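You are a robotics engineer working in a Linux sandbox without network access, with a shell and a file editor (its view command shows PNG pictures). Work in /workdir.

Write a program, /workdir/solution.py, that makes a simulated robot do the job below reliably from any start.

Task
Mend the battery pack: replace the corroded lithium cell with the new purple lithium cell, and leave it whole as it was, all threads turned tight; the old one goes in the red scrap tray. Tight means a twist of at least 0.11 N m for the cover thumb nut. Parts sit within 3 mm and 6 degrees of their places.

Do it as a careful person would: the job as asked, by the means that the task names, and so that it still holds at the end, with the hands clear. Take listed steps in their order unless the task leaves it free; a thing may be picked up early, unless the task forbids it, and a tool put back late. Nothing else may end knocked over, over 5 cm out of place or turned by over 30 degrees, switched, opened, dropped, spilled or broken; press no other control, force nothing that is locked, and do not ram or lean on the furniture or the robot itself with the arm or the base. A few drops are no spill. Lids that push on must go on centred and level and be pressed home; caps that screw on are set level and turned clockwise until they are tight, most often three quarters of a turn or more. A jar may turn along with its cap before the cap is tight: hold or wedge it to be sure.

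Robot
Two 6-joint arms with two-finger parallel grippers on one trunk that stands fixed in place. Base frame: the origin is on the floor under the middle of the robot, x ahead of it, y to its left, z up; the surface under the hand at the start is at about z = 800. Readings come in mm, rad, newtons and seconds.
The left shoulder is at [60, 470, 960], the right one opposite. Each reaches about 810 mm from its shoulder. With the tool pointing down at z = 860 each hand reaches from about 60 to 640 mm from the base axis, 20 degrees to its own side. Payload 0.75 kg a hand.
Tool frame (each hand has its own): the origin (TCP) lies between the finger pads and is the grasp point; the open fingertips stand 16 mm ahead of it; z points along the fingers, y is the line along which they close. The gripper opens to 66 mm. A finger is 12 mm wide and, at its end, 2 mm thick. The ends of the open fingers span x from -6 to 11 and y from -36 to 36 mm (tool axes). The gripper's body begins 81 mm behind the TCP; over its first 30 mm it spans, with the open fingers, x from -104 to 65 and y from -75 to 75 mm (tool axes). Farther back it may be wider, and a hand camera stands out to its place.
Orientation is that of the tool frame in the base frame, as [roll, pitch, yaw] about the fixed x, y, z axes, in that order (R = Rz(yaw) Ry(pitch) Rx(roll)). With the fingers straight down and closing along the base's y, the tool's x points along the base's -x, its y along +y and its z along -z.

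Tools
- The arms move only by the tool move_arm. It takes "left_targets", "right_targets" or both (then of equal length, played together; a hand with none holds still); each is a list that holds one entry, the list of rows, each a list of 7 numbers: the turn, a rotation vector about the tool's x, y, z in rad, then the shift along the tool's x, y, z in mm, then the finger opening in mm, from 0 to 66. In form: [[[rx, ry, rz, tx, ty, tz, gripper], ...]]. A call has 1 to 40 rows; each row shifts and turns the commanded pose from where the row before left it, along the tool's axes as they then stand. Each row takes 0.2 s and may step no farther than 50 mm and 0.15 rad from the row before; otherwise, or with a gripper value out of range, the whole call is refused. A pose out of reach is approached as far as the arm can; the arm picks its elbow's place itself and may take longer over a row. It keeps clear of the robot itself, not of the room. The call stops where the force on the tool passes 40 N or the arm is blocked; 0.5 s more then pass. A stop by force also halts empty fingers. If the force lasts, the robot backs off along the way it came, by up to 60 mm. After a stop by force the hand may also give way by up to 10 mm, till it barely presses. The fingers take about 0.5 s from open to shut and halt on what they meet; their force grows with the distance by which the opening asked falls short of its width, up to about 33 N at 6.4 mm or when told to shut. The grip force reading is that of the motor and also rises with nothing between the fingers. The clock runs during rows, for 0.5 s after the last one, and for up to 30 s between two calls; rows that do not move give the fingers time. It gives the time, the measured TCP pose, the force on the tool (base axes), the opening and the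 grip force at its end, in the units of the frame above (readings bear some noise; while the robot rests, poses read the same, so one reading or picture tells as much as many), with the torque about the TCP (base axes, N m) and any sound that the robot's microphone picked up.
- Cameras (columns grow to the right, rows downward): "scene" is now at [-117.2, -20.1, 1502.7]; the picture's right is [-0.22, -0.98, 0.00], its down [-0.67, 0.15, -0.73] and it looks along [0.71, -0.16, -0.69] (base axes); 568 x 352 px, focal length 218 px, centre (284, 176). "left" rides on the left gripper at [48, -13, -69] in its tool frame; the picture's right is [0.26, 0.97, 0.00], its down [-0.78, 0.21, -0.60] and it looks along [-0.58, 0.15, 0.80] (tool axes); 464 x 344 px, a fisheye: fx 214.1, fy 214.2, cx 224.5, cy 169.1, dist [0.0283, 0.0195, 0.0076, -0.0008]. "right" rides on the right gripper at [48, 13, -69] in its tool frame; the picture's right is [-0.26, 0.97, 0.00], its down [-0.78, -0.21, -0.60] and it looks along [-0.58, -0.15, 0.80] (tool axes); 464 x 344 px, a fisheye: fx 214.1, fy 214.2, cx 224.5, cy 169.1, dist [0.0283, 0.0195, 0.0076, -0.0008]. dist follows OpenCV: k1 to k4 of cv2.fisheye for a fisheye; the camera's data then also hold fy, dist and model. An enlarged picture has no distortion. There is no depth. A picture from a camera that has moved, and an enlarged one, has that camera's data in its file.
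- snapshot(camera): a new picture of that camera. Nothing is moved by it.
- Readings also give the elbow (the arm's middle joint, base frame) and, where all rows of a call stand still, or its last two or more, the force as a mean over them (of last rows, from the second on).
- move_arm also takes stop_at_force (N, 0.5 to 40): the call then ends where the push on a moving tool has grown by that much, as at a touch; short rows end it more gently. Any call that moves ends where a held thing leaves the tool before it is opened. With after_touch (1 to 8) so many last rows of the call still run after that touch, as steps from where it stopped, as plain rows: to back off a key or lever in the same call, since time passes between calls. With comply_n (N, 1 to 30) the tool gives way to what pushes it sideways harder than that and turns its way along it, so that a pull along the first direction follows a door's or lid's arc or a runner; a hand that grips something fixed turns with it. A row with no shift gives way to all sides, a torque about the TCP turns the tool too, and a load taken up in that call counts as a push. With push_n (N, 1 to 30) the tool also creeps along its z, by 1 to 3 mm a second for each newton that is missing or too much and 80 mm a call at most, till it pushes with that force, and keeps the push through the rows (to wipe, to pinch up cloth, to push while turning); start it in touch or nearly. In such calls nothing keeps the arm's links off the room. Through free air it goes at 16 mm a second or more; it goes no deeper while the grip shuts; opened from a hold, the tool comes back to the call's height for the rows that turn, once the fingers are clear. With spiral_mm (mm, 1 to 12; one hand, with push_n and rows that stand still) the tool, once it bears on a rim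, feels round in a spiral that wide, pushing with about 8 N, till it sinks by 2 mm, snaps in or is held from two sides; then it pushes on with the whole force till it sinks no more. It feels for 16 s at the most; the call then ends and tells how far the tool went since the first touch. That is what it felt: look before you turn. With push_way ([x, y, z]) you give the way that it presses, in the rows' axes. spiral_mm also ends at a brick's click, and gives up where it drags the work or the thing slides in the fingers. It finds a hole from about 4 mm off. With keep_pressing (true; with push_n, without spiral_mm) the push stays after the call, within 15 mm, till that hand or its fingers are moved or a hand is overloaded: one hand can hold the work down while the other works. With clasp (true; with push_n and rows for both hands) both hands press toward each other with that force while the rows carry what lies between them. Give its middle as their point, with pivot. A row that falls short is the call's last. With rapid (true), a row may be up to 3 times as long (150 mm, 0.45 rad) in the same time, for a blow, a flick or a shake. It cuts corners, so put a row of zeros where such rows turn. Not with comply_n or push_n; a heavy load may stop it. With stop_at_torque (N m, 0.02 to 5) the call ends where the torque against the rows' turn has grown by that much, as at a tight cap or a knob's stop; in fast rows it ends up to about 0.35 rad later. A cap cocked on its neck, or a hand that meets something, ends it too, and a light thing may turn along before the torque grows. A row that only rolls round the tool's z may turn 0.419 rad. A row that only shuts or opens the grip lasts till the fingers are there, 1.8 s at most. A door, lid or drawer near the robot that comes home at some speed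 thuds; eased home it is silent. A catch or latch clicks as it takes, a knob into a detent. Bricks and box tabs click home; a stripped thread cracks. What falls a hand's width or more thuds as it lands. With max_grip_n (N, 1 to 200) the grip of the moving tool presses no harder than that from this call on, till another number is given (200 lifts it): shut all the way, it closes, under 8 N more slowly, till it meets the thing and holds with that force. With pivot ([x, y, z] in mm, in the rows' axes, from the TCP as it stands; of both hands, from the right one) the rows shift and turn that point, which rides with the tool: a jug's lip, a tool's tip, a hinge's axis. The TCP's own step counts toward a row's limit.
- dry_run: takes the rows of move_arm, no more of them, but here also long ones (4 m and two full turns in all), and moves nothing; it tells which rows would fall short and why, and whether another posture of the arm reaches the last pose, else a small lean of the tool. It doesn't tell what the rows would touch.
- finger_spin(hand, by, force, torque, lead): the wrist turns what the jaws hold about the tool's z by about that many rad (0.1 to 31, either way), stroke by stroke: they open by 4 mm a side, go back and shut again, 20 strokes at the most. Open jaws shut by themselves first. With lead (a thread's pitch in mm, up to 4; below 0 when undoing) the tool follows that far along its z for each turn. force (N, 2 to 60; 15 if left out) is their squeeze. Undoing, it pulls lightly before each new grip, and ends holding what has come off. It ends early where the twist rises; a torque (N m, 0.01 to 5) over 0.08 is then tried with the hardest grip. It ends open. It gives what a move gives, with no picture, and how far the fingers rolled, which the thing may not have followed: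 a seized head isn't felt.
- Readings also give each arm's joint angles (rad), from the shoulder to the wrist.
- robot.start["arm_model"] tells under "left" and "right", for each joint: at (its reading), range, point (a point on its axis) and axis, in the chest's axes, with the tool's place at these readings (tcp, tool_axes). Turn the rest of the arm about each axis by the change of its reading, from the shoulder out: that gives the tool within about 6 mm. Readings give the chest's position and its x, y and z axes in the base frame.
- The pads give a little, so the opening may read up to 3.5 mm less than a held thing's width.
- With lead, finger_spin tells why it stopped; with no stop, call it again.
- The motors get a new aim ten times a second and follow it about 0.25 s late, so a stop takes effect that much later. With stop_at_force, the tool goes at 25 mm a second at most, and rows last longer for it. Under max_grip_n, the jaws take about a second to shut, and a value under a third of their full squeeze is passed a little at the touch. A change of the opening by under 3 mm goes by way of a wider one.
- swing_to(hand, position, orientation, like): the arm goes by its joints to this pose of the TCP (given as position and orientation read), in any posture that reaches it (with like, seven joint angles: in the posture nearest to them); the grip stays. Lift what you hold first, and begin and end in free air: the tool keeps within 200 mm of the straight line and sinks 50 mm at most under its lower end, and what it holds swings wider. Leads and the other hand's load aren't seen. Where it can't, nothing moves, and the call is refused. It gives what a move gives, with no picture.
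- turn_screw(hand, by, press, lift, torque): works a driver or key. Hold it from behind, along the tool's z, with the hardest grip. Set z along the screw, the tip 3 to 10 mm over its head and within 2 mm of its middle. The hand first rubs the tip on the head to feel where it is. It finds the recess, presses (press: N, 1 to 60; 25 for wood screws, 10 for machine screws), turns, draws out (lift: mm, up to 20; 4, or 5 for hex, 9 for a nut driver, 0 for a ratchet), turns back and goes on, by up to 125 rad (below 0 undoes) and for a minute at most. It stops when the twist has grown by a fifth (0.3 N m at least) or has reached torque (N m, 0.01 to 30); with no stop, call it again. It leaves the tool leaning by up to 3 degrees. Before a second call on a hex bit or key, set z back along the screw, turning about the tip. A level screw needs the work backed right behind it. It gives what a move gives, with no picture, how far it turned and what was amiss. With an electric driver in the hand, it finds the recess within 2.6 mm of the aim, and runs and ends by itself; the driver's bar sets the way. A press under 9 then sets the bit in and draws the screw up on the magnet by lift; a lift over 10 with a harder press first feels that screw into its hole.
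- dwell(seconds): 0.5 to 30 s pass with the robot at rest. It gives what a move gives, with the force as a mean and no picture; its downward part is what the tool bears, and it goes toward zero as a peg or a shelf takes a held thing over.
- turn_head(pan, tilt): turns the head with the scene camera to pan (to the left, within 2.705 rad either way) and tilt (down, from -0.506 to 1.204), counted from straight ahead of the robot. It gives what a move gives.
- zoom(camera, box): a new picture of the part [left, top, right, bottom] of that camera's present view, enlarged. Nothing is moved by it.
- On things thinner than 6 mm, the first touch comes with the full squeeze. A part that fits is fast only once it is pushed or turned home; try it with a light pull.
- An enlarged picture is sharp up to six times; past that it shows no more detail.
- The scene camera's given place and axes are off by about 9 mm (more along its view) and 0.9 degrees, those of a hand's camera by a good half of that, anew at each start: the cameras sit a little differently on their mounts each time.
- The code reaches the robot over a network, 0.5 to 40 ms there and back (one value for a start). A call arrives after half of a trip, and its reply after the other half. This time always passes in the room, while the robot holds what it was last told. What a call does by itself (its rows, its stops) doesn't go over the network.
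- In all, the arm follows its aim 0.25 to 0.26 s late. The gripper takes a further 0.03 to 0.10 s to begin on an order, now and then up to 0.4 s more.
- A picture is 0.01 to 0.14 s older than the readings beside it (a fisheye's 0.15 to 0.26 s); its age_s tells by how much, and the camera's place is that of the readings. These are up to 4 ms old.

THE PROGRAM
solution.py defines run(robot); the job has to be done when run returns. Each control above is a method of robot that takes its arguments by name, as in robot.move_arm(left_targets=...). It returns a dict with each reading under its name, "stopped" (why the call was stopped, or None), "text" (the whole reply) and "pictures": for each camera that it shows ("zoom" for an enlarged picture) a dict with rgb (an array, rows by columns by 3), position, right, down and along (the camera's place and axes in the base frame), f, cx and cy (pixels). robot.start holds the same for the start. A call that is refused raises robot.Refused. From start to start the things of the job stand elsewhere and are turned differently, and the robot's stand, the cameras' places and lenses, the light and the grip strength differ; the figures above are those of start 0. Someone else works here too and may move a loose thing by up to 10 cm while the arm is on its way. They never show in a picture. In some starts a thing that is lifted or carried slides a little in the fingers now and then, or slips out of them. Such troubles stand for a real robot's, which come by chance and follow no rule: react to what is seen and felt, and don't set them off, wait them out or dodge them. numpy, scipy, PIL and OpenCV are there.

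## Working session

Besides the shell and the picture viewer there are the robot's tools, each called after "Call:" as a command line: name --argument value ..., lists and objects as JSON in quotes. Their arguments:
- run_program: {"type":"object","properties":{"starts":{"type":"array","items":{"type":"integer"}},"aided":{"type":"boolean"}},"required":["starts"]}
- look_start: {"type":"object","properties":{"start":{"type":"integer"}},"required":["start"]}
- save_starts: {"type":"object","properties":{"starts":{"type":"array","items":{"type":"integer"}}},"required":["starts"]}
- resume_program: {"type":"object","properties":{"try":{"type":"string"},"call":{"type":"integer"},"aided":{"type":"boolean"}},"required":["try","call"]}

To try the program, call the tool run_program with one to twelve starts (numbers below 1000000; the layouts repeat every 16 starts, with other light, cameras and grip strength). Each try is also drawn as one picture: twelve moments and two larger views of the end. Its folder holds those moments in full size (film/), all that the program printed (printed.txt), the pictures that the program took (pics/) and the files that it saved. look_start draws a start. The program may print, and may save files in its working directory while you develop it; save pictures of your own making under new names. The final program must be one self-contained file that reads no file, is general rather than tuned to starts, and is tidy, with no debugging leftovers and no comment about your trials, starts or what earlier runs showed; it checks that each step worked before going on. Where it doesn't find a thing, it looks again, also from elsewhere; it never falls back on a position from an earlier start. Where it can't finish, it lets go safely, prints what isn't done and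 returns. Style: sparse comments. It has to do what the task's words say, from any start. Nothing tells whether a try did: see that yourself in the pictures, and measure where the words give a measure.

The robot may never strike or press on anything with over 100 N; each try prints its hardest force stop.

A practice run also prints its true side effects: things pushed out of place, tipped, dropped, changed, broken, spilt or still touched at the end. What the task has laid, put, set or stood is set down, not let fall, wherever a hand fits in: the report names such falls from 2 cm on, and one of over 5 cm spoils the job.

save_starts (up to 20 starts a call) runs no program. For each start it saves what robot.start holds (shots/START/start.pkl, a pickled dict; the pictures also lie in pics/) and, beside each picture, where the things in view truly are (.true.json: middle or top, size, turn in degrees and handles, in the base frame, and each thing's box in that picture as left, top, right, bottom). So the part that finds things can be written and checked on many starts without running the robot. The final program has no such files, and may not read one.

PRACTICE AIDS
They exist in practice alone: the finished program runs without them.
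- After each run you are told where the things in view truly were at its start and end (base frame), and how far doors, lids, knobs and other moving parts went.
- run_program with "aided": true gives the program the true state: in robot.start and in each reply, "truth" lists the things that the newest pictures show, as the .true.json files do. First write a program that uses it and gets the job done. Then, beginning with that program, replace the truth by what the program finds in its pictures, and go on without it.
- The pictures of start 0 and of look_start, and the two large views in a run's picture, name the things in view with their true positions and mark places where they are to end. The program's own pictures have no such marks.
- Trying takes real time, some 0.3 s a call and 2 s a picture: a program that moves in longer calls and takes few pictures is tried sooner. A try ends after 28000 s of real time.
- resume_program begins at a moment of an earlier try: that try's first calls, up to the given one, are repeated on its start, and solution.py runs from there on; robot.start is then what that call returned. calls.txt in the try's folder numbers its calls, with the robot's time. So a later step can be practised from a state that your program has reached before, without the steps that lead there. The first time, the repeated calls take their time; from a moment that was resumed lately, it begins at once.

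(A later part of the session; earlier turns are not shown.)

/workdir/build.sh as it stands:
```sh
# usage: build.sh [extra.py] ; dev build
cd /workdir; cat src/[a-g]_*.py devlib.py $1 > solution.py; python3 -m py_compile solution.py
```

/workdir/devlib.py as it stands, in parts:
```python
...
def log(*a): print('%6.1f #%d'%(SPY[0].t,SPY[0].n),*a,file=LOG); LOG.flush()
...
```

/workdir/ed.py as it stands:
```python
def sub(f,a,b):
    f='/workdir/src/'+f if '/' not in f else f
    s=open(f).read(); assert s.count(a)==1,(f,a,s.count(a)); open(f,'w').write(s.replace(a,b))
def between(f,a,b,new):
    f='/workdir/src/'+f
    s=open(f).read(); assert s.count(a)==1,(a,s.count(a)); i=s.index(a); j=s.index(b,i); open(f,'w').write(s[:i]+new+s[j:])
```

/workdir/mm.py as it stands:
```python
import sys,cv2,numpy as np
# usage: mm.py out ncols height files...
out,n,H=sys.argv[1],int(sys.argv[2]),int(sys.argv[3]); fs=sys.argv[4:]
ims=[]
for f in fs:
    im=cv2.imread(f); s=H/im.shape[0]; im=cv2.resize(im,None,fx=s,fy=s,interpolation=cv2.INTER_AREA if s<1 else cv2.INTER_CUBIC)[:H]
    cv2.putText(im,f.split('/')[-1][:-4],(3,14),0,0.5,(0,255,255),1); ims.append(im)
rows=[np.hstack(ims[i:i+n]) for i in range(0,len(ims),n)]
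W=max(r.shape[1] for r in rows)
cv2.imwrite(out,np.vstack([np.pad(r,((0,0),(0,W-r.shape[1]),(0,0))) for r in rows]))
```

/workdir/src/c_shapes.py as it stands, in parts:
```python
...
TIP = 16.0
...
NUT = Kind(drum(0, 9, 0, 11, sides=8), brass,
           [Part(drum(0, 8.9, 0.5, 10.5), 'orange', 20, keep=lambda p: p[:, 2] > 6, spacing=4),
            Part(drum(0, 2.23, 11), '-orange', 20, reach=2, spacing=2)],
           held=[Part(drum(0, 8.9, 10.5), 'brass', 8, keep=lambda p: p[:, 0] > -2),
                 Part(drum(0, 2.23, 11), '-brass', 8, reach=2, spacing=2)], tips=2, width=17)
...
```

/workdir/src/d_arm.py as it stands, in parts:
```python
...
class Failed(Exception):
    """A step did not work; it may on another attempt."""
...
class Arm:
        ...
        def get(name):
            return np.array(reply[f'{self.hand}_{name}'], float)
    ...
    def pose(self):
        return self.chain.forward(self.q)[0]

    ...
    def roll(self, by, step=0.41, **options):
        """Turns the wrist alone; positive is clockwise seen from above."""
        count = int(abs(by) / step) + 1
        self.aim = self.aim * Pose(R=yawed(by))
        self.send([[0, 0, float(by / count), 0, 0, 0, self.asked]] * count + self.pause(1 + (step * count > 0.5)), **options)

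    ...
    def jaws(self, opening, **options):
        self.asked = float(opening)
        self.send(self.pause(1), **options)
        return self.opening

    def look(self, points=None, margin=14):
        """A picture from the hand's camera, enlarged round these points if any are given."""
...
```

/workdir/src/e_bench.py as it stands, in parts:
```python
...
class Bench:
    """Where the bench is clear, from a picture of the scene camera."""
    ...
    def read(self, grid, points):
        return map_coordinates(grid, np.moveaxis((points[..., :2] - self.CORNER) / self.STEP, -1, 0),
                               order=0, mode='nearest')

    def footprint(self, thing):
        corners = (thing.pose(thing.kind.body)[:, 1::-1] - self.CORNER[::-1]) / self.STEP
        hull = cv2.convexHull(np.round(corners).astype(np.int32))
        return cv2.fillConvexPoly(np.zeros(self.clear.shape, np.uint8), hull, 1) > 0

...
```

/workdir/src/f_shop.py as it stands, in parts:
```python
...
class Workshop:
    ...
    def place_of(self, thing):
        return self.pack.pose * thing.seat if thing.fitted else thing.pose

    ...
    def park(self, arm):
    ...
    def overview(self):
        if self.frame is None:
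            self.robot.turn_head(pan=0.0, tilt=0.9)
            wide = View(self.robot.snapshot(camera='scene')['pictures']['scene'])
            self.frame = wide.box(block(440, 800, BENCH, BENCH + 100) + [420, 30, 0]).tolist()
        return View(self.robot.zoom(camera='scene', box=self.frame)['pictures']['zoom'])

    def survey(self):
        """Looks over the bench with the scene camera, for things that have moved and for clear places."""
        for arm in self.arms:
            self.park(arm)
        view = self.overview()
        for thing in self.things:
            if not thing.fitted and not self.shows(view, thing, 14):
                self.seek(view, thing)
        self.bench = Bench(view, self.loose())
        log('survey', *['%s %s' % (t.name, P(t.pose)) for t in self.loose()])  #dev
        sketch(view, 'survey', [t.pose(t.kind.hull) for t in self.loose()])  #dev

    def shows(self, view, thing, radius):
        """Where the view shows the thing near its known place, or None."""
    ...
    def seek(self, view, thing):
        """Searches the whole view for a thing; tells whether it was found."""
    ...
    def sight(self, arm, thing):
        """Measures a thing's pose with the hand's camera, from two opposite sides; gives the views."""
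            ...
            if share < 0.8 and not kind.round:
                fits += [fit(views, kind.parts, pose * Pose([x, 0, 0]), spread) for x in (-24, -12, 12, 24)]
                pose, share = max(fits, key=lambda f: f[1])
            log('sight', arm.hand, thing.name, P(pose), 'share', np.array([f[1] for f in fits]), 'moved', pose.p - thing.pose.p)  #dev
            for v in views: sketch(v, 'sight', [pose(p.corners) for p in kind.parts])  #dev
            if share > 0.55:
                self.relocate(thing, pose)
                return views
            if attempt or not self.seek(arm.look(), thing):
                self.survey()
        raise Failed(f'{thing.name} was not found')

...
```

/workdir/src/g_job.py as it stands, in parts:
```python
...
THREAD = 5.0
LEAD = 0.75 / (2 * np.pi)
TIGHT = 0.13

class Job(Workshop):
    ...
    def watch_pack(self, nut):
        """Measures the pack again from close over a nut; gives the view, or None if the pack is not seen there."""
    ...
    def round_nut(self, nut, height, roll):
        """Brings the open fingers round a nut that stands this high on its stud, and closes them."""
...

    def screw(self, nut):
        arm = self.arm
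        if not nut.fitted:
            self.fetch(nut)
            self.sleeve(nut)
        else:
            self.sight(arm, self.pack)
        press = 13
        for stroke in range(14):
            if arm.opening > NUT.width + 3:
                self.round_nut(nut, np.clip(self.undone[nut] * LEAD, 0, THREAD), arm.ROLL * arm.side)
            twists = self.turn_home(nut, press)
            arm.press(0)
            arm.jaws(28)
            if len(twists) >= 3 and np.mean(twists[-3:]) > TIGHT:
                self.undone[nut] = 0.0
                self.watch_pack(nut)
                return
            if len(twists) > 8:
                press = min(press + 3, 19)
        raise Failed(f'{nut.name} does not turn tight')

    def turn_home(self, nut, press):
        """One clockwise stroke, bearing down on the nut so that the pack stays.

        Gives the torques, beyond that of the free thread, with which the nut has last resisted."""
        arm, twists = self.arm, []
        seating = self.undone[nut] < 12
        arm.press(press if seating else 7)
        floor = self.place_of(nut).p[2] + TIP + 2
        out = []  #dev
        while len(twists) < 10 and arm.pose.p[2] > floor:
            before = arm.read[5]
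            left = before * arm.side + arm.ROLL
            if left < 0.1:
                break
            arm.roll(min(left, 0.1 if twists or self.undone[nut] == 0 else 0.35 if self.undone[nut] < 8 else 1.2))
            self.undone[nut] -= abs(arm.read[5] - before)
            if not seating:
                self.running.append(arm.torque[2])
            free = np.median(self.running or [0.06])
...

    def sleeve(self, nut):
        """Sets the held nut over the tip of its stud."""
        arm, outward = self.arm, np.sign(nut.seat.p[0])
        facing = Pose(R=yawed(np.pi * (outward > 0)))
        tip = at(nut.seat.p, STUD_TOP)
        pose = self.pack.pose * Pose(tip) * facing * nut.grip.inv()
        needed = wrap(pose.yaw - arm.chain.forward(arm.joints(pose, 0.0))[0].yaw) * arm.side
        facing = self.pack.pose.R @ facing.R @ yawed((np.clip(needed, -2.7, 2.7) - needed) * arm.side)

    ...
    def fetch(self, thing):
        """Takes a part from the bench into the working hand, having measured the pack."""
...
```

```bash
cd /workdir && for d in runs/018_* runs/019_* runs/02*; do echo $d $(ls -l --time-style=full-iso $d | awk 'NR>1{print $7}' | sort | sed -n '1p;$p' | cut -c1-8 | tr '\n' ' ') $(wc -l < $d/calls.txt) $(tail -1 $d/calls.txt | cut -c1-60); done; cat runs/028_start28/printed.txt | tail; grep CHECK runs/02[0348]_start28/log.txt | cut -c1-90
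```

```text
runs/018_start16 00:00:00 08:26:15 25 25 25.2 s snapshot
runs/018_start17 00:00:00 08:26:16 25 25 25.9 s snapshot
runs/018_start18 00:00:00 08:26:42 25 25 26.1 s snapshot
runs/018_start19 00:00:00 08:26:41 25 25 26.5 s snapshot
runs/018_start20 00:00:00 08:26:38 25 25 24.7 s snapshot
runs/018_start21 00:00:00 08:26:18 25 25 26.7 s snapshot
runs/018_start22 00:00:00 08:26:42 25 25 26.6 s snapshot
runs/018_start23 00:00:00 08:26:19 25 25 25.4 s snapshot
runs/019_start24 00:00:00 08:28:07 25 25 25.2 s snapshot
runs/019_start26 00:00:00 08:28:06 25 25 24.7 s snapshot
runs/019_start30 00:00:00 08:28:08 25 25 26.3 s snapshot
runs/019_start31 00:00:00 08:28:07 25 25 25.9 s snapshot
runs/020_start28 00:00:00 09:08:56 820 820 926.3 s zoom
runs/021_start28 00:00:00 09:32:00 490 490 603.1 s move_arm
runs/022_start28 00:00:00 09:36:01 538 538 629.3 s move_arm
runs/023_start28 00:00:00 09:41:24 534 534 652.5 s move_arm
runs/024_start28 00:00:00 10:01:17 965 965 1158.8 s zoom
runs/025_start28 00:00:00 10:31:17 376 376 290.1 s zoom
runs/026_start28 00:00:00 10:45:11 333 333 258.8 s zoom
runs/027_start28 00:00:00 12:04:22 313 313 264.0 s zoom
runs/028_start28 00:00:00 12:42:14 1227 1227 1335.0 s zoom
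tightening thumb nut 1: the fingers did not close on thumb nut 1
done
runs/020_start28/log.txt:   0.0 #0 CHECKPOINT 0 call 0 cpu 1 [('tery case', [322.0, 161.0,
runs/020_start28/log.txt:  36.1 #36 CHECKPOINT 1 call 36 cpu 3 [('tery case', [322.0, 161.
runs/020_start28/log.txt: 174.4 #139 CHECKPOINT 2 call 139 cpu 4 [('tery case', [326.0, 17
runs/020_start28/log.txt: 314.6 #246 CHECKPOINT 3 call 246 cpu 6 [('tery case', [322.0, 17
runs/020_start28/log.txt: 350.5 #272 CHECKPOINT 4 call 272 cpu 6 [('tery case', [322.0, 17
runs/020_start28/log.txt: 382.3 #298 CHECKPOINT 5 call 298 cpu 7 [('tery case', [321.0, 17
runs/020_start28/log.txt: 496.1 #399 CHECKPOINT 6 call 399 cpu 11 [('tery case', [320.0, 1
runs/023_start28/log.txt: 496.2 #399 CHECKPOINT 6 call 399 cpu 1 []
runs/023_start28/log.txt: 554.5 #450 CHECKPOINT 7 call 450 cpu 2 []
runs/023_start28/log.txt: 600.6 #491 CHECKPOINT 8 call 491 cpu 3 []
runs/023_start28/log.txt: 652.5 #534 CHECKPOINT 9 call 534 cpu 4 []
runs/024_start28/log.txt: 652.5 #534 CHECKPOINT 9 call 534 cpu 1 []
runs/024_start28/log.txt: 890.3 #730 CHECKPOINT 10 call 730 cpu 3 []
runs/024_start28/log.txt:1113.3 #929 CHECKPOINT 11 call 929 cpu 5 []
runs/028_start28/log.txt: 652.3 #534 CHECKPOINT 9 call 534 cpu 1 [('tery case', [320.0, 17
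runs/028_start28/log.txt: 979.7 #868 CHECKPOINT 10 call 868 cpu 5 [('tery case', [320.0, 1
runs/028_start28/log.txt:1215.0 #1098 CHECKPOINT 11 call 1098 cpu 7 [('tery case', [316.0,
runs/028_start28/log.txt:1292.6 #1191 CHECKPOINT 12 call 1191 cpu 8 [('tery case', [289.0,
```

```bash
cd /workdir && cat > /tmp/e1.py <<'EOF'
import sys; sys.path.insert(0,'/workdir')
from ed import *
between('g_job.py','    def screw(self, nut):','    def sleeve(self, nut):','''    def screw(self, nut):
        arm = self.arm
        if not nut.fitted:
            self.fetch(nut)
            self.sleeve(nut)
        else:
            self.sight(arm, self.pack)
        press = 11
        for _ in range(16):
            if arm.opening > NUT.width + 3:
                self.round_nut(nut, np.clip(self.undone[nut] * LEAD, 0, THREAD), arm.ROLL * arm.side)
            outcome = self.run_down(nut) if self.undone[nut] > 14 else self.turn_home(nut, press)
            arm.press(0)
            arm.jaws(28)
            if outcome == 'tight':
                self.undone[nut] = 0.0
                self.watch_pack(nut)
                return
            press = np.clip(press + {'fingers slid': -2, 'pack turned': 3}.get(outcome, 0), 8, 19)
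        raise Failed(f'{nut.name} does not turn tight')

    def turn_nut(self, nut, by):
        """Turns the nut clockwise, as far as the wrist allows; tells whether it could."""
        arm, before = self.arm, self.arm.read[5]
        left = before * arm.side + arm.ROLL
        if left > 0.1:
            arm.roll(min(left, by))
            self.undone[nut] -= abs(arm.read[5] - before)
        return left > 0.1

    def run_down(self, nut):
        """One stroke on the free thread, whose torque is noted."""
        self.arm.press(7)
        for _ in range(2):
            if self.turn_nut(nut, self.arm.ROLL):
                self.running.append(self.arm.twist())
        log('   run z %.1f op %.1f undone %.1f' % (self.arm.pose.p[2] - self.place_of(nut).p[2] - TIP, self.arm.opening, self.undone[nut]), np.array(self.running[-2:]))  #dev

    def turn_home(self, nut, press):
        """One stroke in short steps, bearing down on the nut so that the pack stays; tells how it ended."""
        arm, twists = self.arm, [0.0]
        free = max(0.03, np.median(self.running or [0.06]))
        floor = self.place_of(nut).p[2] + TIP + 1.5
        wary = 6 if self.undone[nut] == 0 else 0
        outcome = None
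        out = []  #dev
        arm.press(press)
        while not outcome and self.turn_nut(nut, 0.1 if wary > 0 else 0.35 if self.undone[nut] < 8 else 1.2):
            twist = arm.torque[2] - free
            twists.append(arm.twist() - free if wary > 0 or twist > 0.06 else twist)
            wary = 2 if twists[-1] > 0.06 else wary - 1
            out.append('%.1f:%.2f' % (self.undone[nut], twists[-1]))  #dev
            if arm.pose.p[2] < floor:
                outcome = 'fingers slid'
            elif np.mean(twists[-2:]) > TIGHT or twists[-1] > TIGHT + 0.05:
                outcome = 'tight'
            elif len(twists) > 6 and np.mean(twists[-6:]) > 0.09:
                outcome = 'pack turned'
        log('   do z %.1f op %.1f F %.0f free %.3f' % (arm.pose.p[2] - floor + 1.5, arm.opening, arm.force[2], free), outcome, *out[-12:])  #dev
        return outcome

''')
sub('g_job.py','TIGHT = 0.13','TIGHT = 0.14')
sub('f_shop.py','''    def survey(self):
        """Looks over the bench with the scene camera, for things that have moved and for clear places."""
        for arm in self.arms:
            self.park(arm)
        view = self.overview()
        for thing in self.things:
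            if not thing.fitted and not self.shows(view, thing, 14):
                self.seek(view, thing)
''','''    def survey(self, lost=None):
        """Looks over the bench with the scene camera, for things that have moved and for clear places."""
        for arm in self.arms:
            self.park(arm)
        view = self.overview()
        bench = Bench(view, [])
        for thing in self.things:
            if thing.fitted or thing is not lost and self.shows(view, thing, 14):
                continue
            if thing is lost or thing.pose is None or bench.clear[bench.footprint(thing)].mean() > 0.3:
                self.seek(view, thing)
''')
sub('f_shop.py','''            if attempt or not self.seek(arm.look(), thing):
                self.survey()
''','''            if attempt or not self.seek(arm.look(), thing):
                self.survey(thing)
''')
EOF
python3 /tmp/e1.py && sh build.sh
```

```text
(no output)
```

Call:
run_program --starts '[32,33,34,36]' --aided true

```text
start 32: the program ran to its end; ended at 252 s after 208 calls; force stops 0; side effects: none; picture: runs/029_start32/film.png
truly, at the start (base frame, mm): battery case middle [356.0, 79.0, 849.0], turned -86.0 degrees; purple lithium cell middle [330.0, -83.0, 832.0], turned 130.0 degrees; orange battery cover middle [356.0, 79.0, 865.0], turned -86.0 degrees; cover thumb nut middle [353.0, 125.0, 894.0], turned -86.0 degrees; cover thumb nut middle [360.0, 32.0, 894.0], turned -86.0 degrees; red scrap tray top [421.0, -153.0, 804.0], turned -9.0 degrees; red scrap tray middle [421.0, -153.0, 812.0], turned -9.0 degrees; parts scale tare button middle [524.0, 75.0, 819.0], slid to -0.0 (shut 0.0, open 2.0); steel parts dish middle [570.0, -100.0, 821.0],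 turned -90.0 degrees; purple spare board middle [495.0, 295.0, 804.0], turned -113.0 degrees; pliers middle [581.0, 229.0, 807.0], turned 2.0 degrees; parts scale middle [610.0, 130.0, 809.0], turned -90.0 degrees; silver rechargeable cell middle [540.0, 330.0, 807.0], turned 169.0 degrees; blue rechargeable cell middle [570.0, 330.0, 807.0], turned 174.0 degrees; green rechargeable cell middle [600.0, 330.0, 807.0], turned 180.0 degrees; flux pen middle [604.0, 387.0, 807.0], turned -97.0 degrees
truly, at the end (base frame, mm): battery case middle [354.0, 80.0, 849.0], turned -89.0 degrees; purple lithium cell middle [330.0, -83.0, 832.0], turned 130.0 degrees; orange battery cover middle [354.0, 80.0, 865.0], turned -89.0 degrees; cover thumb nut middle [353.0, 127.0, 894.0], turned -89.0 degrees; cover thumb nut middle [354.0, 33.0, 899.0], turned -3.0 degrees; red scrap tray top [421.0, -153.0, 804.0], turned -9.0 degrees; parts scale tare button middle [524.0, 75.0, 819.0], slid to -0.0 (shut 0.0, open 2.0); red scrap tray middle [421.0, -153.0, 812.0], turned -9.0 degrees; steel parts dish middle [570.0, -100.0, 821.0], turned -90.0 degrees; parts scale middle [610.0, 130.0, 809.0], turned -90.0 degrees; pliers middle [581.0, 229.0, 807.0], turned 2.0 degrees; purple spare board middle [495.0, 295.0, 804.0], turned -113.0 degrees; silver rechargeable cell middle [540.0, 330.0, 807.0], turned 169.0 degrees; blue rechargeable cell middle [570.0, 330.0, 807.0], turned 174.0 degrees; green rechargeable cell middle [600.0, 330.0, 807.0], turned 180.0 degrees; sponge middle [740.0, -140.0, 816.0]
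truly, parts that move: parts scale tare button slides from 0 (shut) to 2 (open) mm: -0 at the start, -0 to -0 on the way, -0 at the end
taking off thumb nut 1: the pack is not where it was
taking off thumb nut 1: the pack is not where it was
taking off thumb nut 1: the pack is not where it was
taking off thumb nut 1: the pack is not where it was
taking off thumb nut 1: the pack is not where it was
not done: taking off thumb nut 1, taking off thumb nut 2, taking off the cover, taking off the contact board, putting the corroded cell in the scrap tray, putting in the new cell, putting back the contact board, putting back the cover, tightening thumb nut 1, tightening thumb nut 2, trying thumb nut 1 again, putting the pack back in its place

start 33: the program ran to its end; ended at 378 s after 371 calls; force stops 0; side effects: none; picture: runs/029_start33/film.png
truly, at the start (base frame, mm): battery case middle [414.0, 64.0, 849.0], turned -45.0 degrees; purple lithium cell middle [510.0, -42.0, 832.0], turned 21.0 degrees; orange battery cover middle [414.0, 64.0, 865.0], turned -45.0 degrees; cover thumb nut middle [381.0, 98.0, 894.0], turned -45.0 degrees; red scrap tray top [410.0, -65.0, 804.0], turned -90.0 degrees; red scrap tray middle [410.0, -65.0, 812.0], turned -90.0 degrees; steel parts dish middle [670.0, 0.0, 821.0], turned -90.0 degrees
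truly, at the end (base frame, mm): battery case middle [387.0, 250.0, 823.0], turned -75.0 degrees; purple lithium cell middle [510.0, -42.0, 832.0], turned 21.0 degrees; orange battery cover middle [371.0, 246.0, 823.0], turned -75.0 degrees; cover thumb nut middle [331.0, 284.0, 823.0], turned -75.0 degrees; cover thumb nut middle [354.0, 193.0, 823.0], turned -75.0 degrees; red scrap tray top [410.0, -65.0, 804.0], turned -90.0 degrees; purple spare board middle [595.0, 395.0, 804.0], turned -113.0 degrees; silver rechargeable cell middle [640.0, 430.0, 807.0], turned 169.0 degrees
truly, parts that move: parts scale tare button slides from 0 (shut) to 2 (open) mm: -0 at the start, -0 to -0 on the way, -0 at the end; top drawer unit drawer slides from 0 (shut) to 455 (open) mm: 0 at the start, 0 to 0 on the way, 0 at the end; charger spring contact slides from 0 (shut) to 4 (open) mm: -0 at the start, -0 to -0 on the way, -0 at the end
finding the things: the hand camera did not show what was expected
finding the things: the hand camera did not show what was expected
finding the things: the hand camera did not show what was expected
finding the things: the hand camera did not show what was expected
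taking off thumb nut 1: the pack was not found
taking off thumb nut 1: the pack was not found
taking off thumb nut 1: the pack was not found
taking off thumb nut 1: the pack was not found
taking off thumb nut 1: the pack was not found
not done: taking off thumb nut 1, taking off thumb nut 2, taking off the cover, taking off the contact board, putting the corroded cell in the scrap tray, putting in the new cell, putting back the contact board, putting back the cover, tightening thumb nut 1, tightening thumb nut 2, trying thumb nut 1 again, putting the pack back in its place

start 34: the program ran to its end; ended at 333 s after 276 calls; force stops 0; side effects: none; picture: runs/029_start34/film.png
truly, at the start (base frame, mm): battery case middle [417.0, 147.0, 849.0], turned -126.0 degrees; purple lithium cell middle [450.0, 44.0, 832.0], turned -66.0 degrees; orange battery cover middle [417.0, 147.0, 865.0], turned -126.0 degrees; cover thumb nut middle [445.0, 185.0, 894.0], turned -126.0 degrees; cover thumb nut middle [390.0, 109.0, 894.0], turned -126.0 degrees; red scrap tray top [410.0, -65.0, 804.0], turned -90.0 degrees; red scrap tray middle [410.0, -65.0, 812.0], turned -90.0 degrees; parts scale tare button middle [624.0, 175.0, 819.0], slid to -0.0 (shut 0.0, open 2.0); steel parts dish middle [670.0, 0.0, 821.0], turned -90.0 degrees; purple spare board middle [595.0, 395.0, 804.0], turned -113.0 degrees; pliers middle [681.0, 328.0, 807.0], turned 2.0 degrees; silver rechargeable cell middle [640.0, 430.0, 807.0], turned 169.0 degrees; parts scale middle [710.0, 230.0, 809.0], turned -90.0 degrees
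truly, at the end (base frame, mm): battery case middle [416.0, 148.0, 849.0], turned -125.0 degrees; purple lithium cell middle [450.0, 44.0, 832.0], turned -66.0 degrees; orange battery cover middle [416.0, 148.0, 865.0], turned -125.0 degrees; cover thumb nut middle [387.0, 295.0, 805.0], turned 135.0 degrees; cover thumb nut middle [389.0, 109.0, 896.0], turned 168.0 degrees; red scrap tray top [410.0, -65.0, 804.0], turned -90.0 degrees; red scrap tray middle [410.0, -65.0, 812.0], turned -90.0 degrees; parts scale tare button middle [624.0, 175.0, 819.0], slid to -0.0 (shut 0.0, open 2.0); steel parts dish middle [670.0, 0.0, 821.0], turned -90.0 degrees; parts scale middle [710.0, 230.0, 809.0], turned -90.0 degrees; pliers middle [681.0, 328.0, 807.0], turned 2.0 degrees; purple spare board middle [595.0, 395.0, 804.0], turned -113.0 degrees; silver rechargeable cell middle [640.0, 430.0, 807.0], turned 169.0 degrees; blue rechargeable cell middle [670.0, 430.0, 807.0], turned 174.0 degrees
truly, parts that move: parts scale tare button slides from 0 (shut) to 2 (open) mm: -0 at the start, -0 to -0 on the way, -0 at the end
taking off thumb nut 1: the pack is not where it was
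taking off thumb nut 2: the pack is not where it was
taking off thumb nut 2: the pack is not where it was
taking off thumb nut 2: the pack is not where it was
taking off thumb nut 2: the pack is not where it was
taking off thumb nut 2: the pack is not where it was
not done: taking off thumb nut 2, taking off the cover, taking off the contact board, putting the corroded cell in the scrap tray, putting in the new cell, putting back the contact board, putting back the cover, tightening thumb nut 1, tightening thumb nut 2, trying thumb nut 1 again, putting the pack back in its place

start 36: the program ran to its end; ended at 238 s after 194 calls; force stops 0; side effects: none; picture: runs/029_start36/film.png
truly, at the start (base frame, mm): battery case middle [419.0, -77.0, 849.0], turned -99.0 degrees; purple lithium cell middle [388.0, -175.0, 832.0], turned -150.0 degrees; orange battery cover middle [419.0, -77.0, 865.0], turned -99.0 degrees; cover thumb nut middle [426.0, -31.0, 894.0], turned -99.0 degrees; cover thumb nut middle [412.0, -124.0, 894.0], turned -99.0 degrees; red scrap tray top [310.0, -165.0, 804.0], turned -90.0 degrees; parts scale tare button middle [524.0, 75.0, 819.0], slid to -0.0 (shut 0.0, open 2.0); red scrap tray middle [310.0, -165.0, 812.0], turned -90.0 degrees; steel parts dish middle [570.0, -100.0, 821.0], turned -90.0 degrees; parts scale middle [610.0, 130.0, 809.0], turned -90.0 degrees; pliers middle [581.0, 229.0, 807.0], turned 2.0 degrees; purple spare board middle [495.0, 295.0, 804.0], turned -113.0 degrees; silver rechargeable cell middle [540.0, 330.0, 807.0], turned 169.0 degrees; blue rechargeable cell middle [570.0, 330.0, 807.0], turned 174.0 degrees; green rechargeable cell middle [600.0, 330.0, 807.0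], turned -180.0 degrees
truly, at the end (base frame, mm): battery case middle [310.0, 51.0, 849.0], turned -96.0 degrees; purple lithium cell middle [388.0, -175.0, 832.0], turned -150.0 degrees; orange battery cover middle [310.0, 51.0, 865.0], turned -96.0 degrees; cover thumb nut middle [315.0, 98.0, 896.0], turned -174.0 degrees; cover thumb nut middle [305.0, 5.0, 894.0], turned -96.0 degrees; red scrap tray top [310.0, -165.0, 804.0], turned -90.0 degrees; parts scale tare button middle [524.0, 75.0, 819.0], slid to -0.0 (shut 0.0, open 2.0); red scrap tray middle [310.0, -165.0, 812.0], turned -90.0 degrees; purple spare board middle [495.0, 295.0, 804.0], turned -113.0 degrees; pliers middle [581.0, 229.0, 807.0], turned 2.0 degrees; parts scale middle [610.0, 130.0, 809.0], turned -90.0 degrees; silver rechargeable cell middle [540.0, 330.0, 807.0], turned 169.0 degrees; steel parts dish middle [570.0, -100.0, 821.0], turned -90.0 degrees; blue rechargeable cell middle [570.0, 330.0, 807.0], turned 174.0 degrees; flux pen middle [604.0, 387.0, 807.0], turned -97.0 degrees
truly, parts that move: parts scale tare button slides from 0 (shut) to 2 (open) mm: -0 at the start, -0 to -0 on the way, -0 at the end
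taking off thumb nut 1: the pack is not where it was
taking off thumb nut 1: the pack is not where it was
taking off thumb nut 1: the pack is not where it was
taking off thumb nut 1: the pack is not where it was
taking off thumb nut 1: the pack is not where it was
not done: taking off thumb nut 1, taking off thumb nut 2, taking off the cover, taking off the contact board, putting the corroded cell in the scrap tray, putting in the new cell, putting back the contact board, putting back the cover, tightening thumb nut 1, tightening thumb nut 2, trying thumb nut 1 again, putting the pack back in its place
```

```bash
cd /workdir; for s in 32 34 36 33; do echo "=== $s"; grep -v "NOTE\|shows\|survey\|centre\|CHECK" runs/029_start$s/log.txt | cut -c1-200 | head -42; done
```

```text
=== 32
   0.0 #0 == finding the things 0
   7.5 #7    seek the pack 0.75 [368.  68. 800.] yaw -85.0
   7.5 #7    seek the scrap tray 0.68 [ 440. -172.  800.] yaw -5.0
   7.5 #7    seek the new cell 0.7 [ 344. -100.  800.] yaw 0.0
  34.7 #36 calibrated left [367.6  69.3 799.5] yaw -86.7 [-0.13 -0.35  0.17  1.47  0.53  1.95] [ 4.11  0.6  -1.79] [ 76.81 464.23 959.9 ] share 0.83
  34.7 #36 == taking off thumb nut 1 0
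  48.9 #46 sight left the pack [367.9  69.3 799.7] yaw -86.7 share [0.84 0.84 0.84] moved [0.3  0.09 0.23]
  52.5 #50    watch share 0.39 [0.34 0.48 0.  ] -0.2
  52.5 #50 TROUBLE taking off thumb nut 1 the pack is not where it was
  54.7 #53 == taking off thumb nut 1 1
  71.3 #63 sight left the pack [367.8  69.5 799.6] yaw -86.6 share [0.76 0.76 0.76 0.43 0.76 0.76 0.48] moved [-0.17  0.17 -0.12]
  75.2 #67    watch share 0.65 [0.45 0.25 0.02] -0.3
  84.3 #75    undo [370.75  24.02 908.7 ] 16.7 -0.05 [ 1.9 -1.9 11.9]
  90.6 #80    watch share 0.96 [-0.56  0.22  0.01] -0.2
 101.3 #90    undo [370.24  23.94 911.58] 16.7 -0.02 [ 1.9 -2.1 14.4]
 107.4 #95    watch share 0.86 [-0.61  0.23  0.01] -0.8
 115.1 #101    undo [368.85  24.65 909.77] 15.6 -0.04 [-2.7  4.7 13.1]
 121.4 #106    watch share 0.81 [-0.55  0.35  0.01] -0.5
 129.1 #112    undo [367.75  24.75 909.48] 15.6 -0.04 [-0.3  0.6 12.5]
 135.2 #117    watch share 0.57 [0.06 0.21 0.01] 0.1
 142.8 #123    undo [367.54  26.26 909.06] 15.6 -0.03 [ 1.4 -1.3 13.4]
 149.0 #128    watch share 0.24 [-0.84  0.55  0.01] -0.6
 149.0 #128 TROUBLE taking off thumb nut 1 the pack is not where it was
 151.8 #131 == taking off thumb nut 1 2
 168.5 #141 sight left the pack [365.2  71.  799.4] yaw -89.0 share [0.84 0.84 0.84] moved [-1.32  0.19 -0.24]
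 172.1 #145    watch share 0.52 [ 0.3  -0.16  0.01] -0.3
 172.1 #145 TROUBLE taking off thumb nut 1 the pack is not where it was
 174.7 #148 == taking off thumb nut 1 3
 191.3 #158 sight left the pack [365.4  70.8 799.4] yaw -89.0 share [0.87 0.87 0.87] moved [ 0.14 -0.12 -0.05]
 194.9 #162    watch share 0.65 [0.29 0.02 0.03] -0.2
 205.6 #172    undo [366.96  24.56 908.47] 15.6 -0.03 [-0.6  0.8 10.9]
 211.6 #177    watch share 0.44 [-0.63  0.27  0.02] -0.2
 211.6 #177 TROUBLE taking off thumb nut 1 the pack is not where it was
 214.4 #180 == taking off thumb nut 1 4
 231.2 #190 sight left the pack [364.8  70.8 799.6] yaw -89.3 share [0.82 0.82 0.82] moved [-0.83 -0.1   0.15]
 234.8 #194    watch share 0.79 [0.49 0.38 0.02] -0.1
 242.5 #200    undo [365.55  25.08 908.55] 15.6 0.02 [ 3.6 -5.3 14.8]
 248.8 #205    watch share 0.52 [-0.    0.29  0.01] 0.1
 248.8 #205 TROUBLE taking off thumb nut 1 the pack is not where it was
 251.6 #208 END [('tery case', [354.0, 80.0, 849.0], -89.0, 0), ('hium cell', [330.0, -83.0, 832.0], 130.0, 0), ('ery cover', [354.0, 80.0, 865.0], -89.0, 0), ('thumb nut', [353.0, 127.0, 894.0], -89.
=== 34
   0.0 #0 == finding the things 0
   7.2 #7    seek the pack 0.65 [420. 148. 800.] yaw 55.0
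   7.2 #7    seek the scrap tray 0.7 [408. -64. 800.] yaw -90.0
   7.2 #7    seek the new cell 0.75 [448.  44. 800.] yaw 0.0
  34.9 #36 calibrated left [418.  146.5 798. ] yaw 53.8 [ 0.04 -0.17  0.4   0.14 -2.67  1.13] [-0.33 -1.9  -1.82] [ 53.49 471.23 959.9 ] share 0.87
  34.9 #36 == taking off thumb nut 1 0
  48.5 #46 sight left the pack [418.1 146.6 798. ] yaw 53.8 share [0.85 0.85 0.85] moved [0.15 0.1  0.03]
  51.8 #50    watch share 0.78 [0.09 0.4  0.02] 0.2
  61.2 #58    undo [445.22 185.52 908.76] 15.6 -0.04 [-3.9  3.6 12.6]
  67.8 #63    watch share 0.77 [-1.16  0.68  0.01] 0.5
  75.7 #69    undo [444.14 186.36 906.86] 15.6 -0.04 [-0.8  0.4 12.6]
  82.2 #74    watch share 0.69 [-0.23  0.02  0.02] 0.3
  90.1 #80    undo [443.43 187.35 907.45] 15.8 -0.05 [-1.6  2.5 11.9]
  96.2 #85    watch share 0.50 [-0.05  0.05  0.  ] -0.1
  96.2 #85 TROUBLE taking off thumb nut 1 the pack is not where it was
  99.2 #88 == taking off thumb nut 1 1
 114.2 #98 sight left the pack [417.2 147.4 797.9] yaw 54.7 share [0.81 0.81 0.81] moved [ 0.38 -0.28 -0.21]
 117.5 #102    watch share 0.82 [0.11 0.21 0.03] 0.2
 125.3 #108    undo [444.03 186.65 906.89] 15.6 -0.05 [ 3.1 -2.3 13.6]
 131.4 #113    watch share 0.80 [-0.28 -0.06  0.02] 0.0
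 139.3 #119    undo [443.22 187.24 908.6 ] 16.5 -0.09 [ 0.   0.5 14.2]
 145.8 #124    watch share 0.81 [-0.33  0.4   0.02] -0.0
 153.8 #130    undo [443.01 187.54 907.57] 16.7 -0.04 [-1.5  2.5 12.4]
 160.3 #135    watch share 0.70 [-0.01  0.09  0.02] 0.1
 168.1 #141    undo [442.31 187.64 907.47] 15.8 -0.03 [ 0.7  0.7 12.1]
 174.3 #146    watch share 0.81 [ 0.12 -0.02  0.02] 0.2
 183.8 #154    undo [443.63 186.15 909.3 ] 15.6 -0.04 [-0.5  1.2 12.6]
 186.8 #158    watch share 0.55 [-0.12 -0.03  0.01] -0.4
 193.6 #162 regard thumb nut 1 share 0.67 [ 0.04  0.15 -4.52] [-0.28  5.26  0.11] grip [-0.04  0.15 22.52]
 196.3 #164 put thumb nut 1 [388. 296. 800.] yaw -22.5 height -1.6
 199.3 #167 == taking off thumb nut 2 0
 211.3 #177 sight left the pack [416.9 147.6 797.8] yaw 55.2 share [0.81 0.81 0.81] moved [ 0.22 -0.37 -0.23]
 214.7 #181    watch share 0.51 [0.48 0.01 0.  ] -0.2
 214.7 #181 TROUBLE taking off thumb nut 2 the pack is not where it was
 217.0 #184 == taking off thumb nut 2 1
 232.3 #194 sight left the pack [417.2 147.6 798. ] yaw 55.2 share [0.8 0.8 0.8] moved [ 0.24 -0.02  0.24]
 235.7 #198    watch share 0.38 [-0.01  0.05  0.01] 0.2
 235.7 #198 TROUBLE taking off thumb nut 2 the pack is not where it was
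 238.2 #201 == taking off thumb nut 2 2
 253.4 #211 sight left the pack [417.1 147.7 797.8] yaw 55.2 share [0.74 0.74 0.74 0.48 0.74 0.51 0.46] moved [-0.1   0.1  -0.19]
 256.8 #215    watch share 0.47 [ 0.33 -0.05  0.01] -0.2
 256.8 #215 TROUBLE taking off thumb nut 2 the pack is not where it was
=== 36
   0.0 #0 == finding the things 0
   7.4 #7    seek the pack 0.82 [424. -76. 800.] yaw 80.0
   7.4 #7    seek the scrap tray 0.63 [ 312. -164.  800.] yaw -90.0
   7.4 #7    seek the new cell 0.66 [ 392. -172.  800.] yaw 0.0
   7.4 #7 move the pack [72.79 36.4 ]
  36.0 #36 calibrated right [423.5 -77.2 799.8] yaw 80.6 [ 0.01  0.05  0.2  -1.16 -0.27 -1.17] [-4.11 -7.61  2.65] [  61.17 -466.54  959.9 ] share 0.83
  44.8 #43 sight right the pack [423.3 -77.  800.2] yaw 80.6 share [0.88 0.88 0.88] moved [-0.12  0.22  0.36]
  54.7 #51 grasp the pack miss [ 0.45 -0.48 -0.07] q [ 0.83  0.72  1.1  -0.    1.33 -0.58] lean 0.00
  63.3 #59 regard the pack share 1.00 [ 0.09 -0.07 -0.14] [ 0.07 -0.15  0.  ] grip [ 2.29 -0.07 73.91]
  65.5 #61 put the pack [312.  52. 800.] yaw 80.6 height 0.8
 101.7 #95 calibrated left [311.9  52.  798.7] yaw 80.6 [-0.12  0.1  -0.13  1.25  0.95 -0.71] [ 2.71  0.55 -2.06] [ 69.64 473.78 959.9 ] share 0.81
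 101.7 #95 == taking off thumb nut 1 0
 116.5 #105 sight left the pack [312.   52.2 798.9] yaw 80.6 share [0.86 0.86 0.86] moved [0.15 0.27 0.23]
 120.3 #109    watch share 0.50 [-0.23  0.14  0.02] 0.0
 120.3 #109 TROUBLE taking off thumb nut 1 the pack is not where it was
 120.3 #109 == taking off thumb nut 1 1
 137.4 #119 sight left the pack [312.   52.3 798.9] yaw 80.6 share [0.88 0.88 0.88] moved [-0.06  0.05 -0.03]
 141.1 #123    watch share 0.52 [-0.61  0.14  0.02] -0.1
 141.1 #123 TROUBLE taking off thumb nut 1 the pack is not where it was
 141.1 #123 == taking off thumb nut 1 2
 158.2 #133 sight left the pack [311.9  52.3 799. ] yaw 80.6 share [0.88 0.88 0.88] moved [-0.03 -0.01  0.11]
 162.0 #137    watch share 0.51 [-0.38  0.38  0.02] 0.0
 162.0 #137 TROUBLE taking off thumb nut 1 the pack is not where it was
 162.0 #137 == taking off thumb nut 1 3
 179.0 #147 sight left the pack [312.   52.2 799.2] yaw 80.7 share [0.88 0.88 0.88] moved [ 0.02 -0.04  0.24]
 182.8 #151    watch share 0.49 [-0.16  0.13  0.01] -0.2
 182.8 #151 TROUBLE taking off thumb nut 1 the pack is not where it was
 182.8 #151 == taking off thumb nut 1 4
 199.7 #161 sight left the pack [311.8  52.3 799. ] yaw 80.7 share [0.88 0.88 0.88] moved [-0.13  0.08 -0.16]
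 203.5 #165    watch share 0.61 [-0.08  0.31  0.02] -0.0
 214.5 #175    undo [319.75 101.14 909.19] 15.9 0.02 [ 2.  -0.7 16.4]
 221.0 #180    watch share 0.66 [2.74 0.69 0.02] 2.8
 228.9 #186    undo [319.95 100.22 910.3 ] 16.5 -0.05 [0.5 0.5 9.9]
 235.4 #191    watch share 0.39 [-0.52  0.34  0.01] -0.3
 235.4 #191 TROUBLE taking off thumb nut 1 the pack is not where it was
 238.2 #194 END [('tery case', [310.0, 51.0, 849.0], -96.0, 0), ('hium cell', [388.0, -175.0, 832.0], -150.0, 0), ('ery cover', [310.0, 51.0, 865.0], -96.0, 0), ('thumb nut', [315.0, 98.0, 896.0], -17
=== 33
   0.0 #0 == finding the things 0
   7.2 #7    seek the pack 0.77 [416.  72. 800.] yaw -45.0
   7.2 #7    seek the scrap tray 0.66 [408. -56. 800.] yaw -85.0
   7.2 #7    seek the new cell 0.68 [512. -32. 800.] yaw 0.0
   7.2 #7 move the pack [34.36   inf]
  35.4 #36 calibrated left [415.3  75.1 800.4] yaw -44.4 [ 0.05  0.16 -0.15 -3.12  0.18 -1.04] [-6.25  2.05 -0.17] [ 54.35 472.33 959.8 ] share 0.77
  43.9 #43 sight left the pack [414.9  75.1 800.3] yaw -44.4 share [0.82 0.82 0.82] moved [-0.32 -0.06 -0.01]
  51.7 #49 grasp the pack miss [-0.05 -0.02 -0.56] q [0.83 0.74 1.05 0.   1.35 0.06] lean 0.00
  59.5 #56 regard the pack share 1.00 [0.2  0.22 0.13] [ 0.24 -0.   -0.01] grip [ 1.95  0.22 73.43]
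  61.6 #58 put the pack [476. 252. 800.] yaw -44.4 height -0.1
  91.1 #91 TROUBLE finding the things the hand camera did not show what was expected
  91.1 #91 == finding the things 1
  96.1 #94    seek the pack 0.1 [401.8 492.  800. ] yaw -124.3
 122.1 #123 TROUBLE finding the things the hand camera did not show what was expected
 122.1 #123 == finding the things 2
 127.0 #126    seek the pack 0.0 [473.8 252.  800. ] yaw -44.3
 153.1 #155 TROUBLE finding the things the hand camera did not show what was expected
 153.1 #155 == finding the things 3
 158.0 #158    seek the pack 0.12 [401.8 492.  800. ] yaw -124.3
 182.1 #187 TROUBLE finding the things the hand camera did not show what was expected
 182.1 #187 == finding the things 4
 187.0 #190    seek the pack 0.59 [341.8 248.  800. ] yaw -74.3
 187.0 #190 PACK MOVED BY SOMEONE
 212.8 #219 calibrated left [343.2 249.1 797.6] yaw -75.7 [-0.02 -3.27 -3.8   0.74  7.81 -3.43] [ 0.14  0.15 -0.15] [ 53.86 474.83 959.8 ] share 0.49
 212.8 #219 == taking off thumb nut 1 0
 224.7 #229 sight left the pack [351.5 248.  796.9] yaw -75.1 tilt 0.8 share [0.25 0.37 0.37 0.28 0.29 0.28 0.23] moved [ 8.31 -1.11 -0.64]
 225.8 #231    seek the pack 0.68 [351.2 249.1 800. ] yaw -75.7
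 231.8 #238 sight left the pack [352.7 248.2 798. ] yaw -75.3 share [0.3  0.29 0.3  0.22 0.24 0.2  0.12] moved [ 1.25  0.87 -1.98]
 235.0 #241    seek the pack 0.69 [343.4 247.4 800. ] yaw -75.1
 242.7 #248 sight left the pack [347.6 252.3 798. ] yaw -74.9 tilt 2.2 share [0.4  0.34 0.35 0.34 0.45 0.39 0.32] moved [ 4.54  3.45 -2.04]
 248.9 #251    seek the pack 0.69 [343.1 244.9 800. ] yaw -75.2
 248.9 #251 TROUBLE taking off thumb nut 1 the pack was not found
 248.9 #251 == taking off thumb nut 1 1
 256.9 #259 sight left the pack [350.6 248.7 796.8] yaw -75.4 tilt 0.9 share [0.19 0.52 0.53 0.43 0.48 0.45 0.42] moved [ 5.38  8.02 -3.23]
 258.1 #261    seek the pack 0.82 [353.2 248.7 800. ] yaw -75.4
 264.3 #268 sight left the pack [352.3 248.6 798.2] yaw -74.9 share [0.3  0.33 0.31 0.22 0.24 0.25 0.22] moved [ 0.68  0.53 -1.8 ]
 267.2 #271    seek the pack 0.65 [343.6 244.1 800. ] yaw -75.1
 275.4 #278 sight left the pack [351.9 240.4 798. ] yaw -75.2 tilt 1.9 share [0.19 0.35 0.35 0.33 0.45 0.45 0.34] moved [ 6.95 -0.64 -2.04]
 281.6 #281    seek the pack 0.69 [341. 245. 800.] yaw -75.1
 281.6 #281 TROUBLE taking off thumb nut 1 the pack was not found
 281.6 #281 == taking off thumb nut 1 2
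 289.3 #289 sight left the pack [349.6 248.6 796.7] yaw -75.1 tilt 1.1 share [0.39 0.37 0.36 0.29 0.34 0.34 0.27] moved [ 6.48 -0.11 -3.29]
```

```bash
cd /workdir && python3 mm.py /tmp/m.jpg 3 420 runs/029_start32/k0050_*watch.jpg runs/029_start32/k0128_*watch.jpg runs/029_start34/k0198_*watch.jpg runs/029_start36/k0109_*watch.jpg runs/029_start36/k0191_*watch.jpg runs/029_start32/k0080_*watch.jpg; sed -n 50,75p runs/029_start33/calls.txt | cut -c1-150; grep -n "#5[0-9] \|#6[0-9] " runs/029_start33/log.txt | cut -c1-250
```

```text
50 52.4 s move_arm
51 53.8 s move_arm
52 55.2 s move_arm
53 55.9 s move_arm
54 58.8 s move_arm
55 59.5 s move_arm
56 59.5 s snapshot
57 60.3 s move_arm
58 61.6 s move_arm
59 62.4 s move_arm
60 63.3 s move_arm
61 64.6 s move_arm
62 65.3 s swing_to
63 67.0 s move_arm
64 68.1 s move_arm
65 70.4 s move_arm
66 71.1 s move_arm
67 71.1 s zoom
68 72.9 s move_arm
69 73.6 s move_arm
70 73.6 s zoom
71 75.3 s move_arm
72 76.1 s move_arm
73 76.1 s zoom
74 77.8 s move_arm
75 78.5 s move_arm
13:  59.5 #56 regard the pack share 1.00 [0.2  0.22 0.13] [ 0.24 -0.   -0.01] grip [ 1.95  0.22 73.43]
14:  61.6 #58 put the pack [476. 252. 800.] yaw -44.4 height -0.1
```

View /tmp/m.jpg

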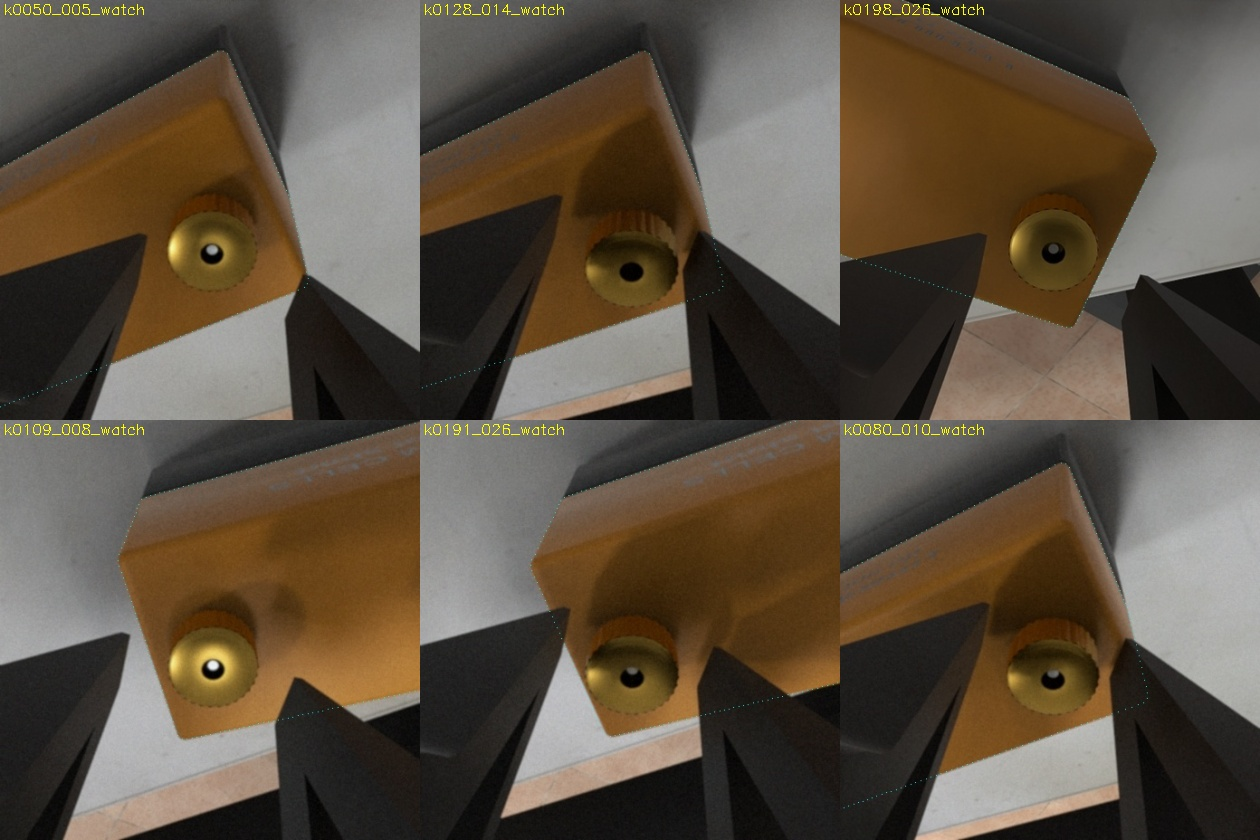

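View /workdir/runs/029_start33/film.png

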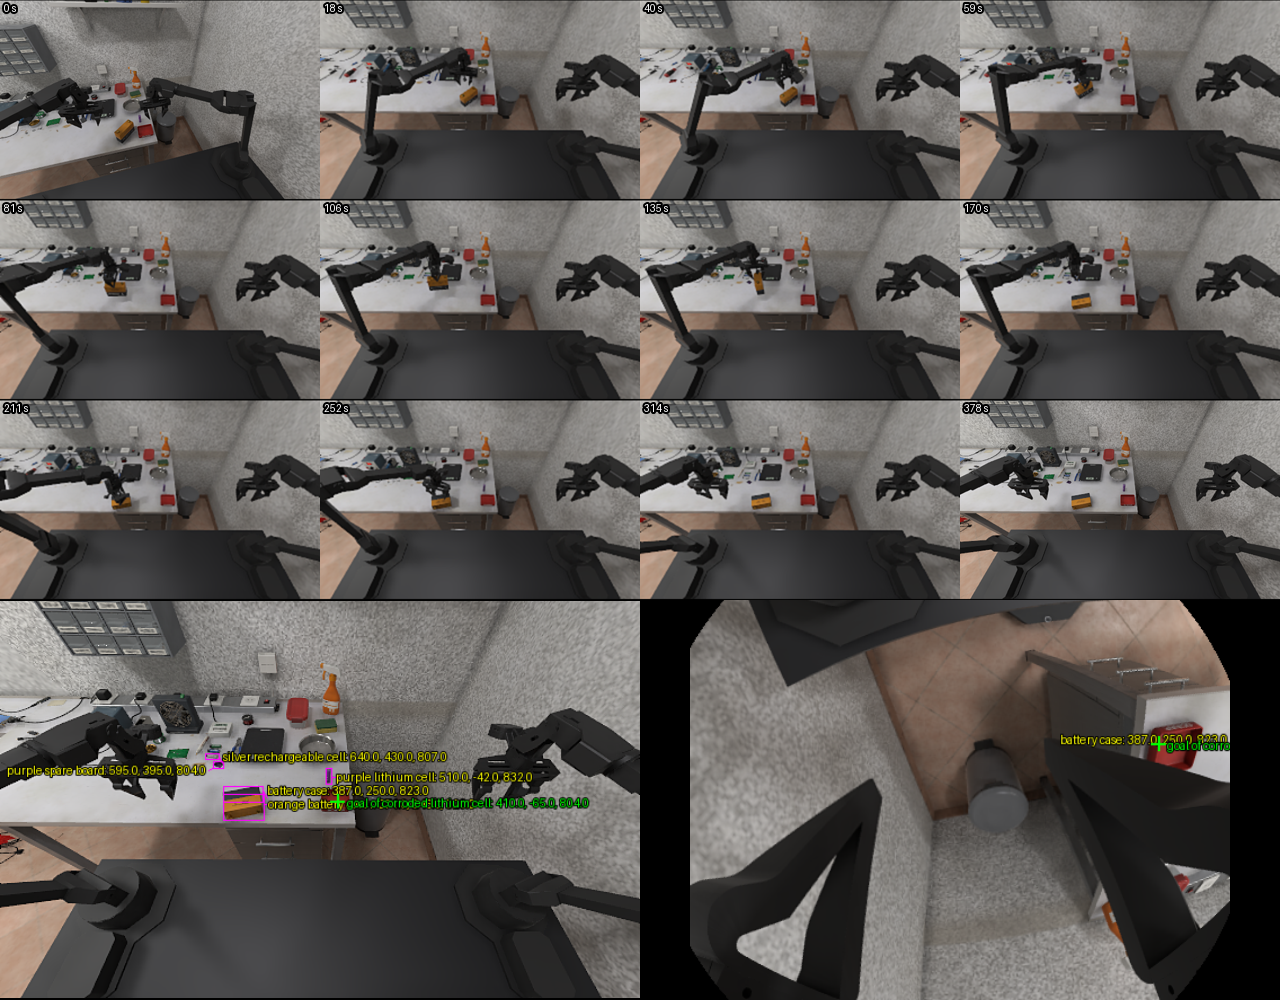

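```bash
cd /workdir && ls runs/029_start32/pics | head -12; grep -n "zoom\|snapshot" runs/029_start32/calls.txt | head -8; cat runs/029_start32/pics/$(ls runs/029_start32/pics | grep zoom.json | sed -n 3p); du -sh runs; df -h . | tail -1
```

```text
000_left.json
000_left.png
000_right.json
000_right.png
000_scene.json
000_scene.png
007_scene.json
007_scene.png
008_zoom.json
008_zoom.png
014_zoom.json
014_zoom.png
6:6 7.5 s snapshot
7:7 7.5 s zoom
12:12 14.8 s zoom
15:15 17.2 s zoom
18:18 19.7 s zoom
21:21 22.2 s zoom
25:25 25.6 s zoom
28:28 28.2 s zoom
{"position": [307.3, 70.9, 1050.2], "right": [-0.1475, 0.989, 0.0077], "down": [0.7968, 0.1142, 0.5934], "along": [0.586, 0.0937, -0.8048], "f": 350.8, "cx": 257.5, "cy": 327.6, "age_s": 0.186}953M	runs
/dev/vda        252G  2.4G   79G   3% /
```

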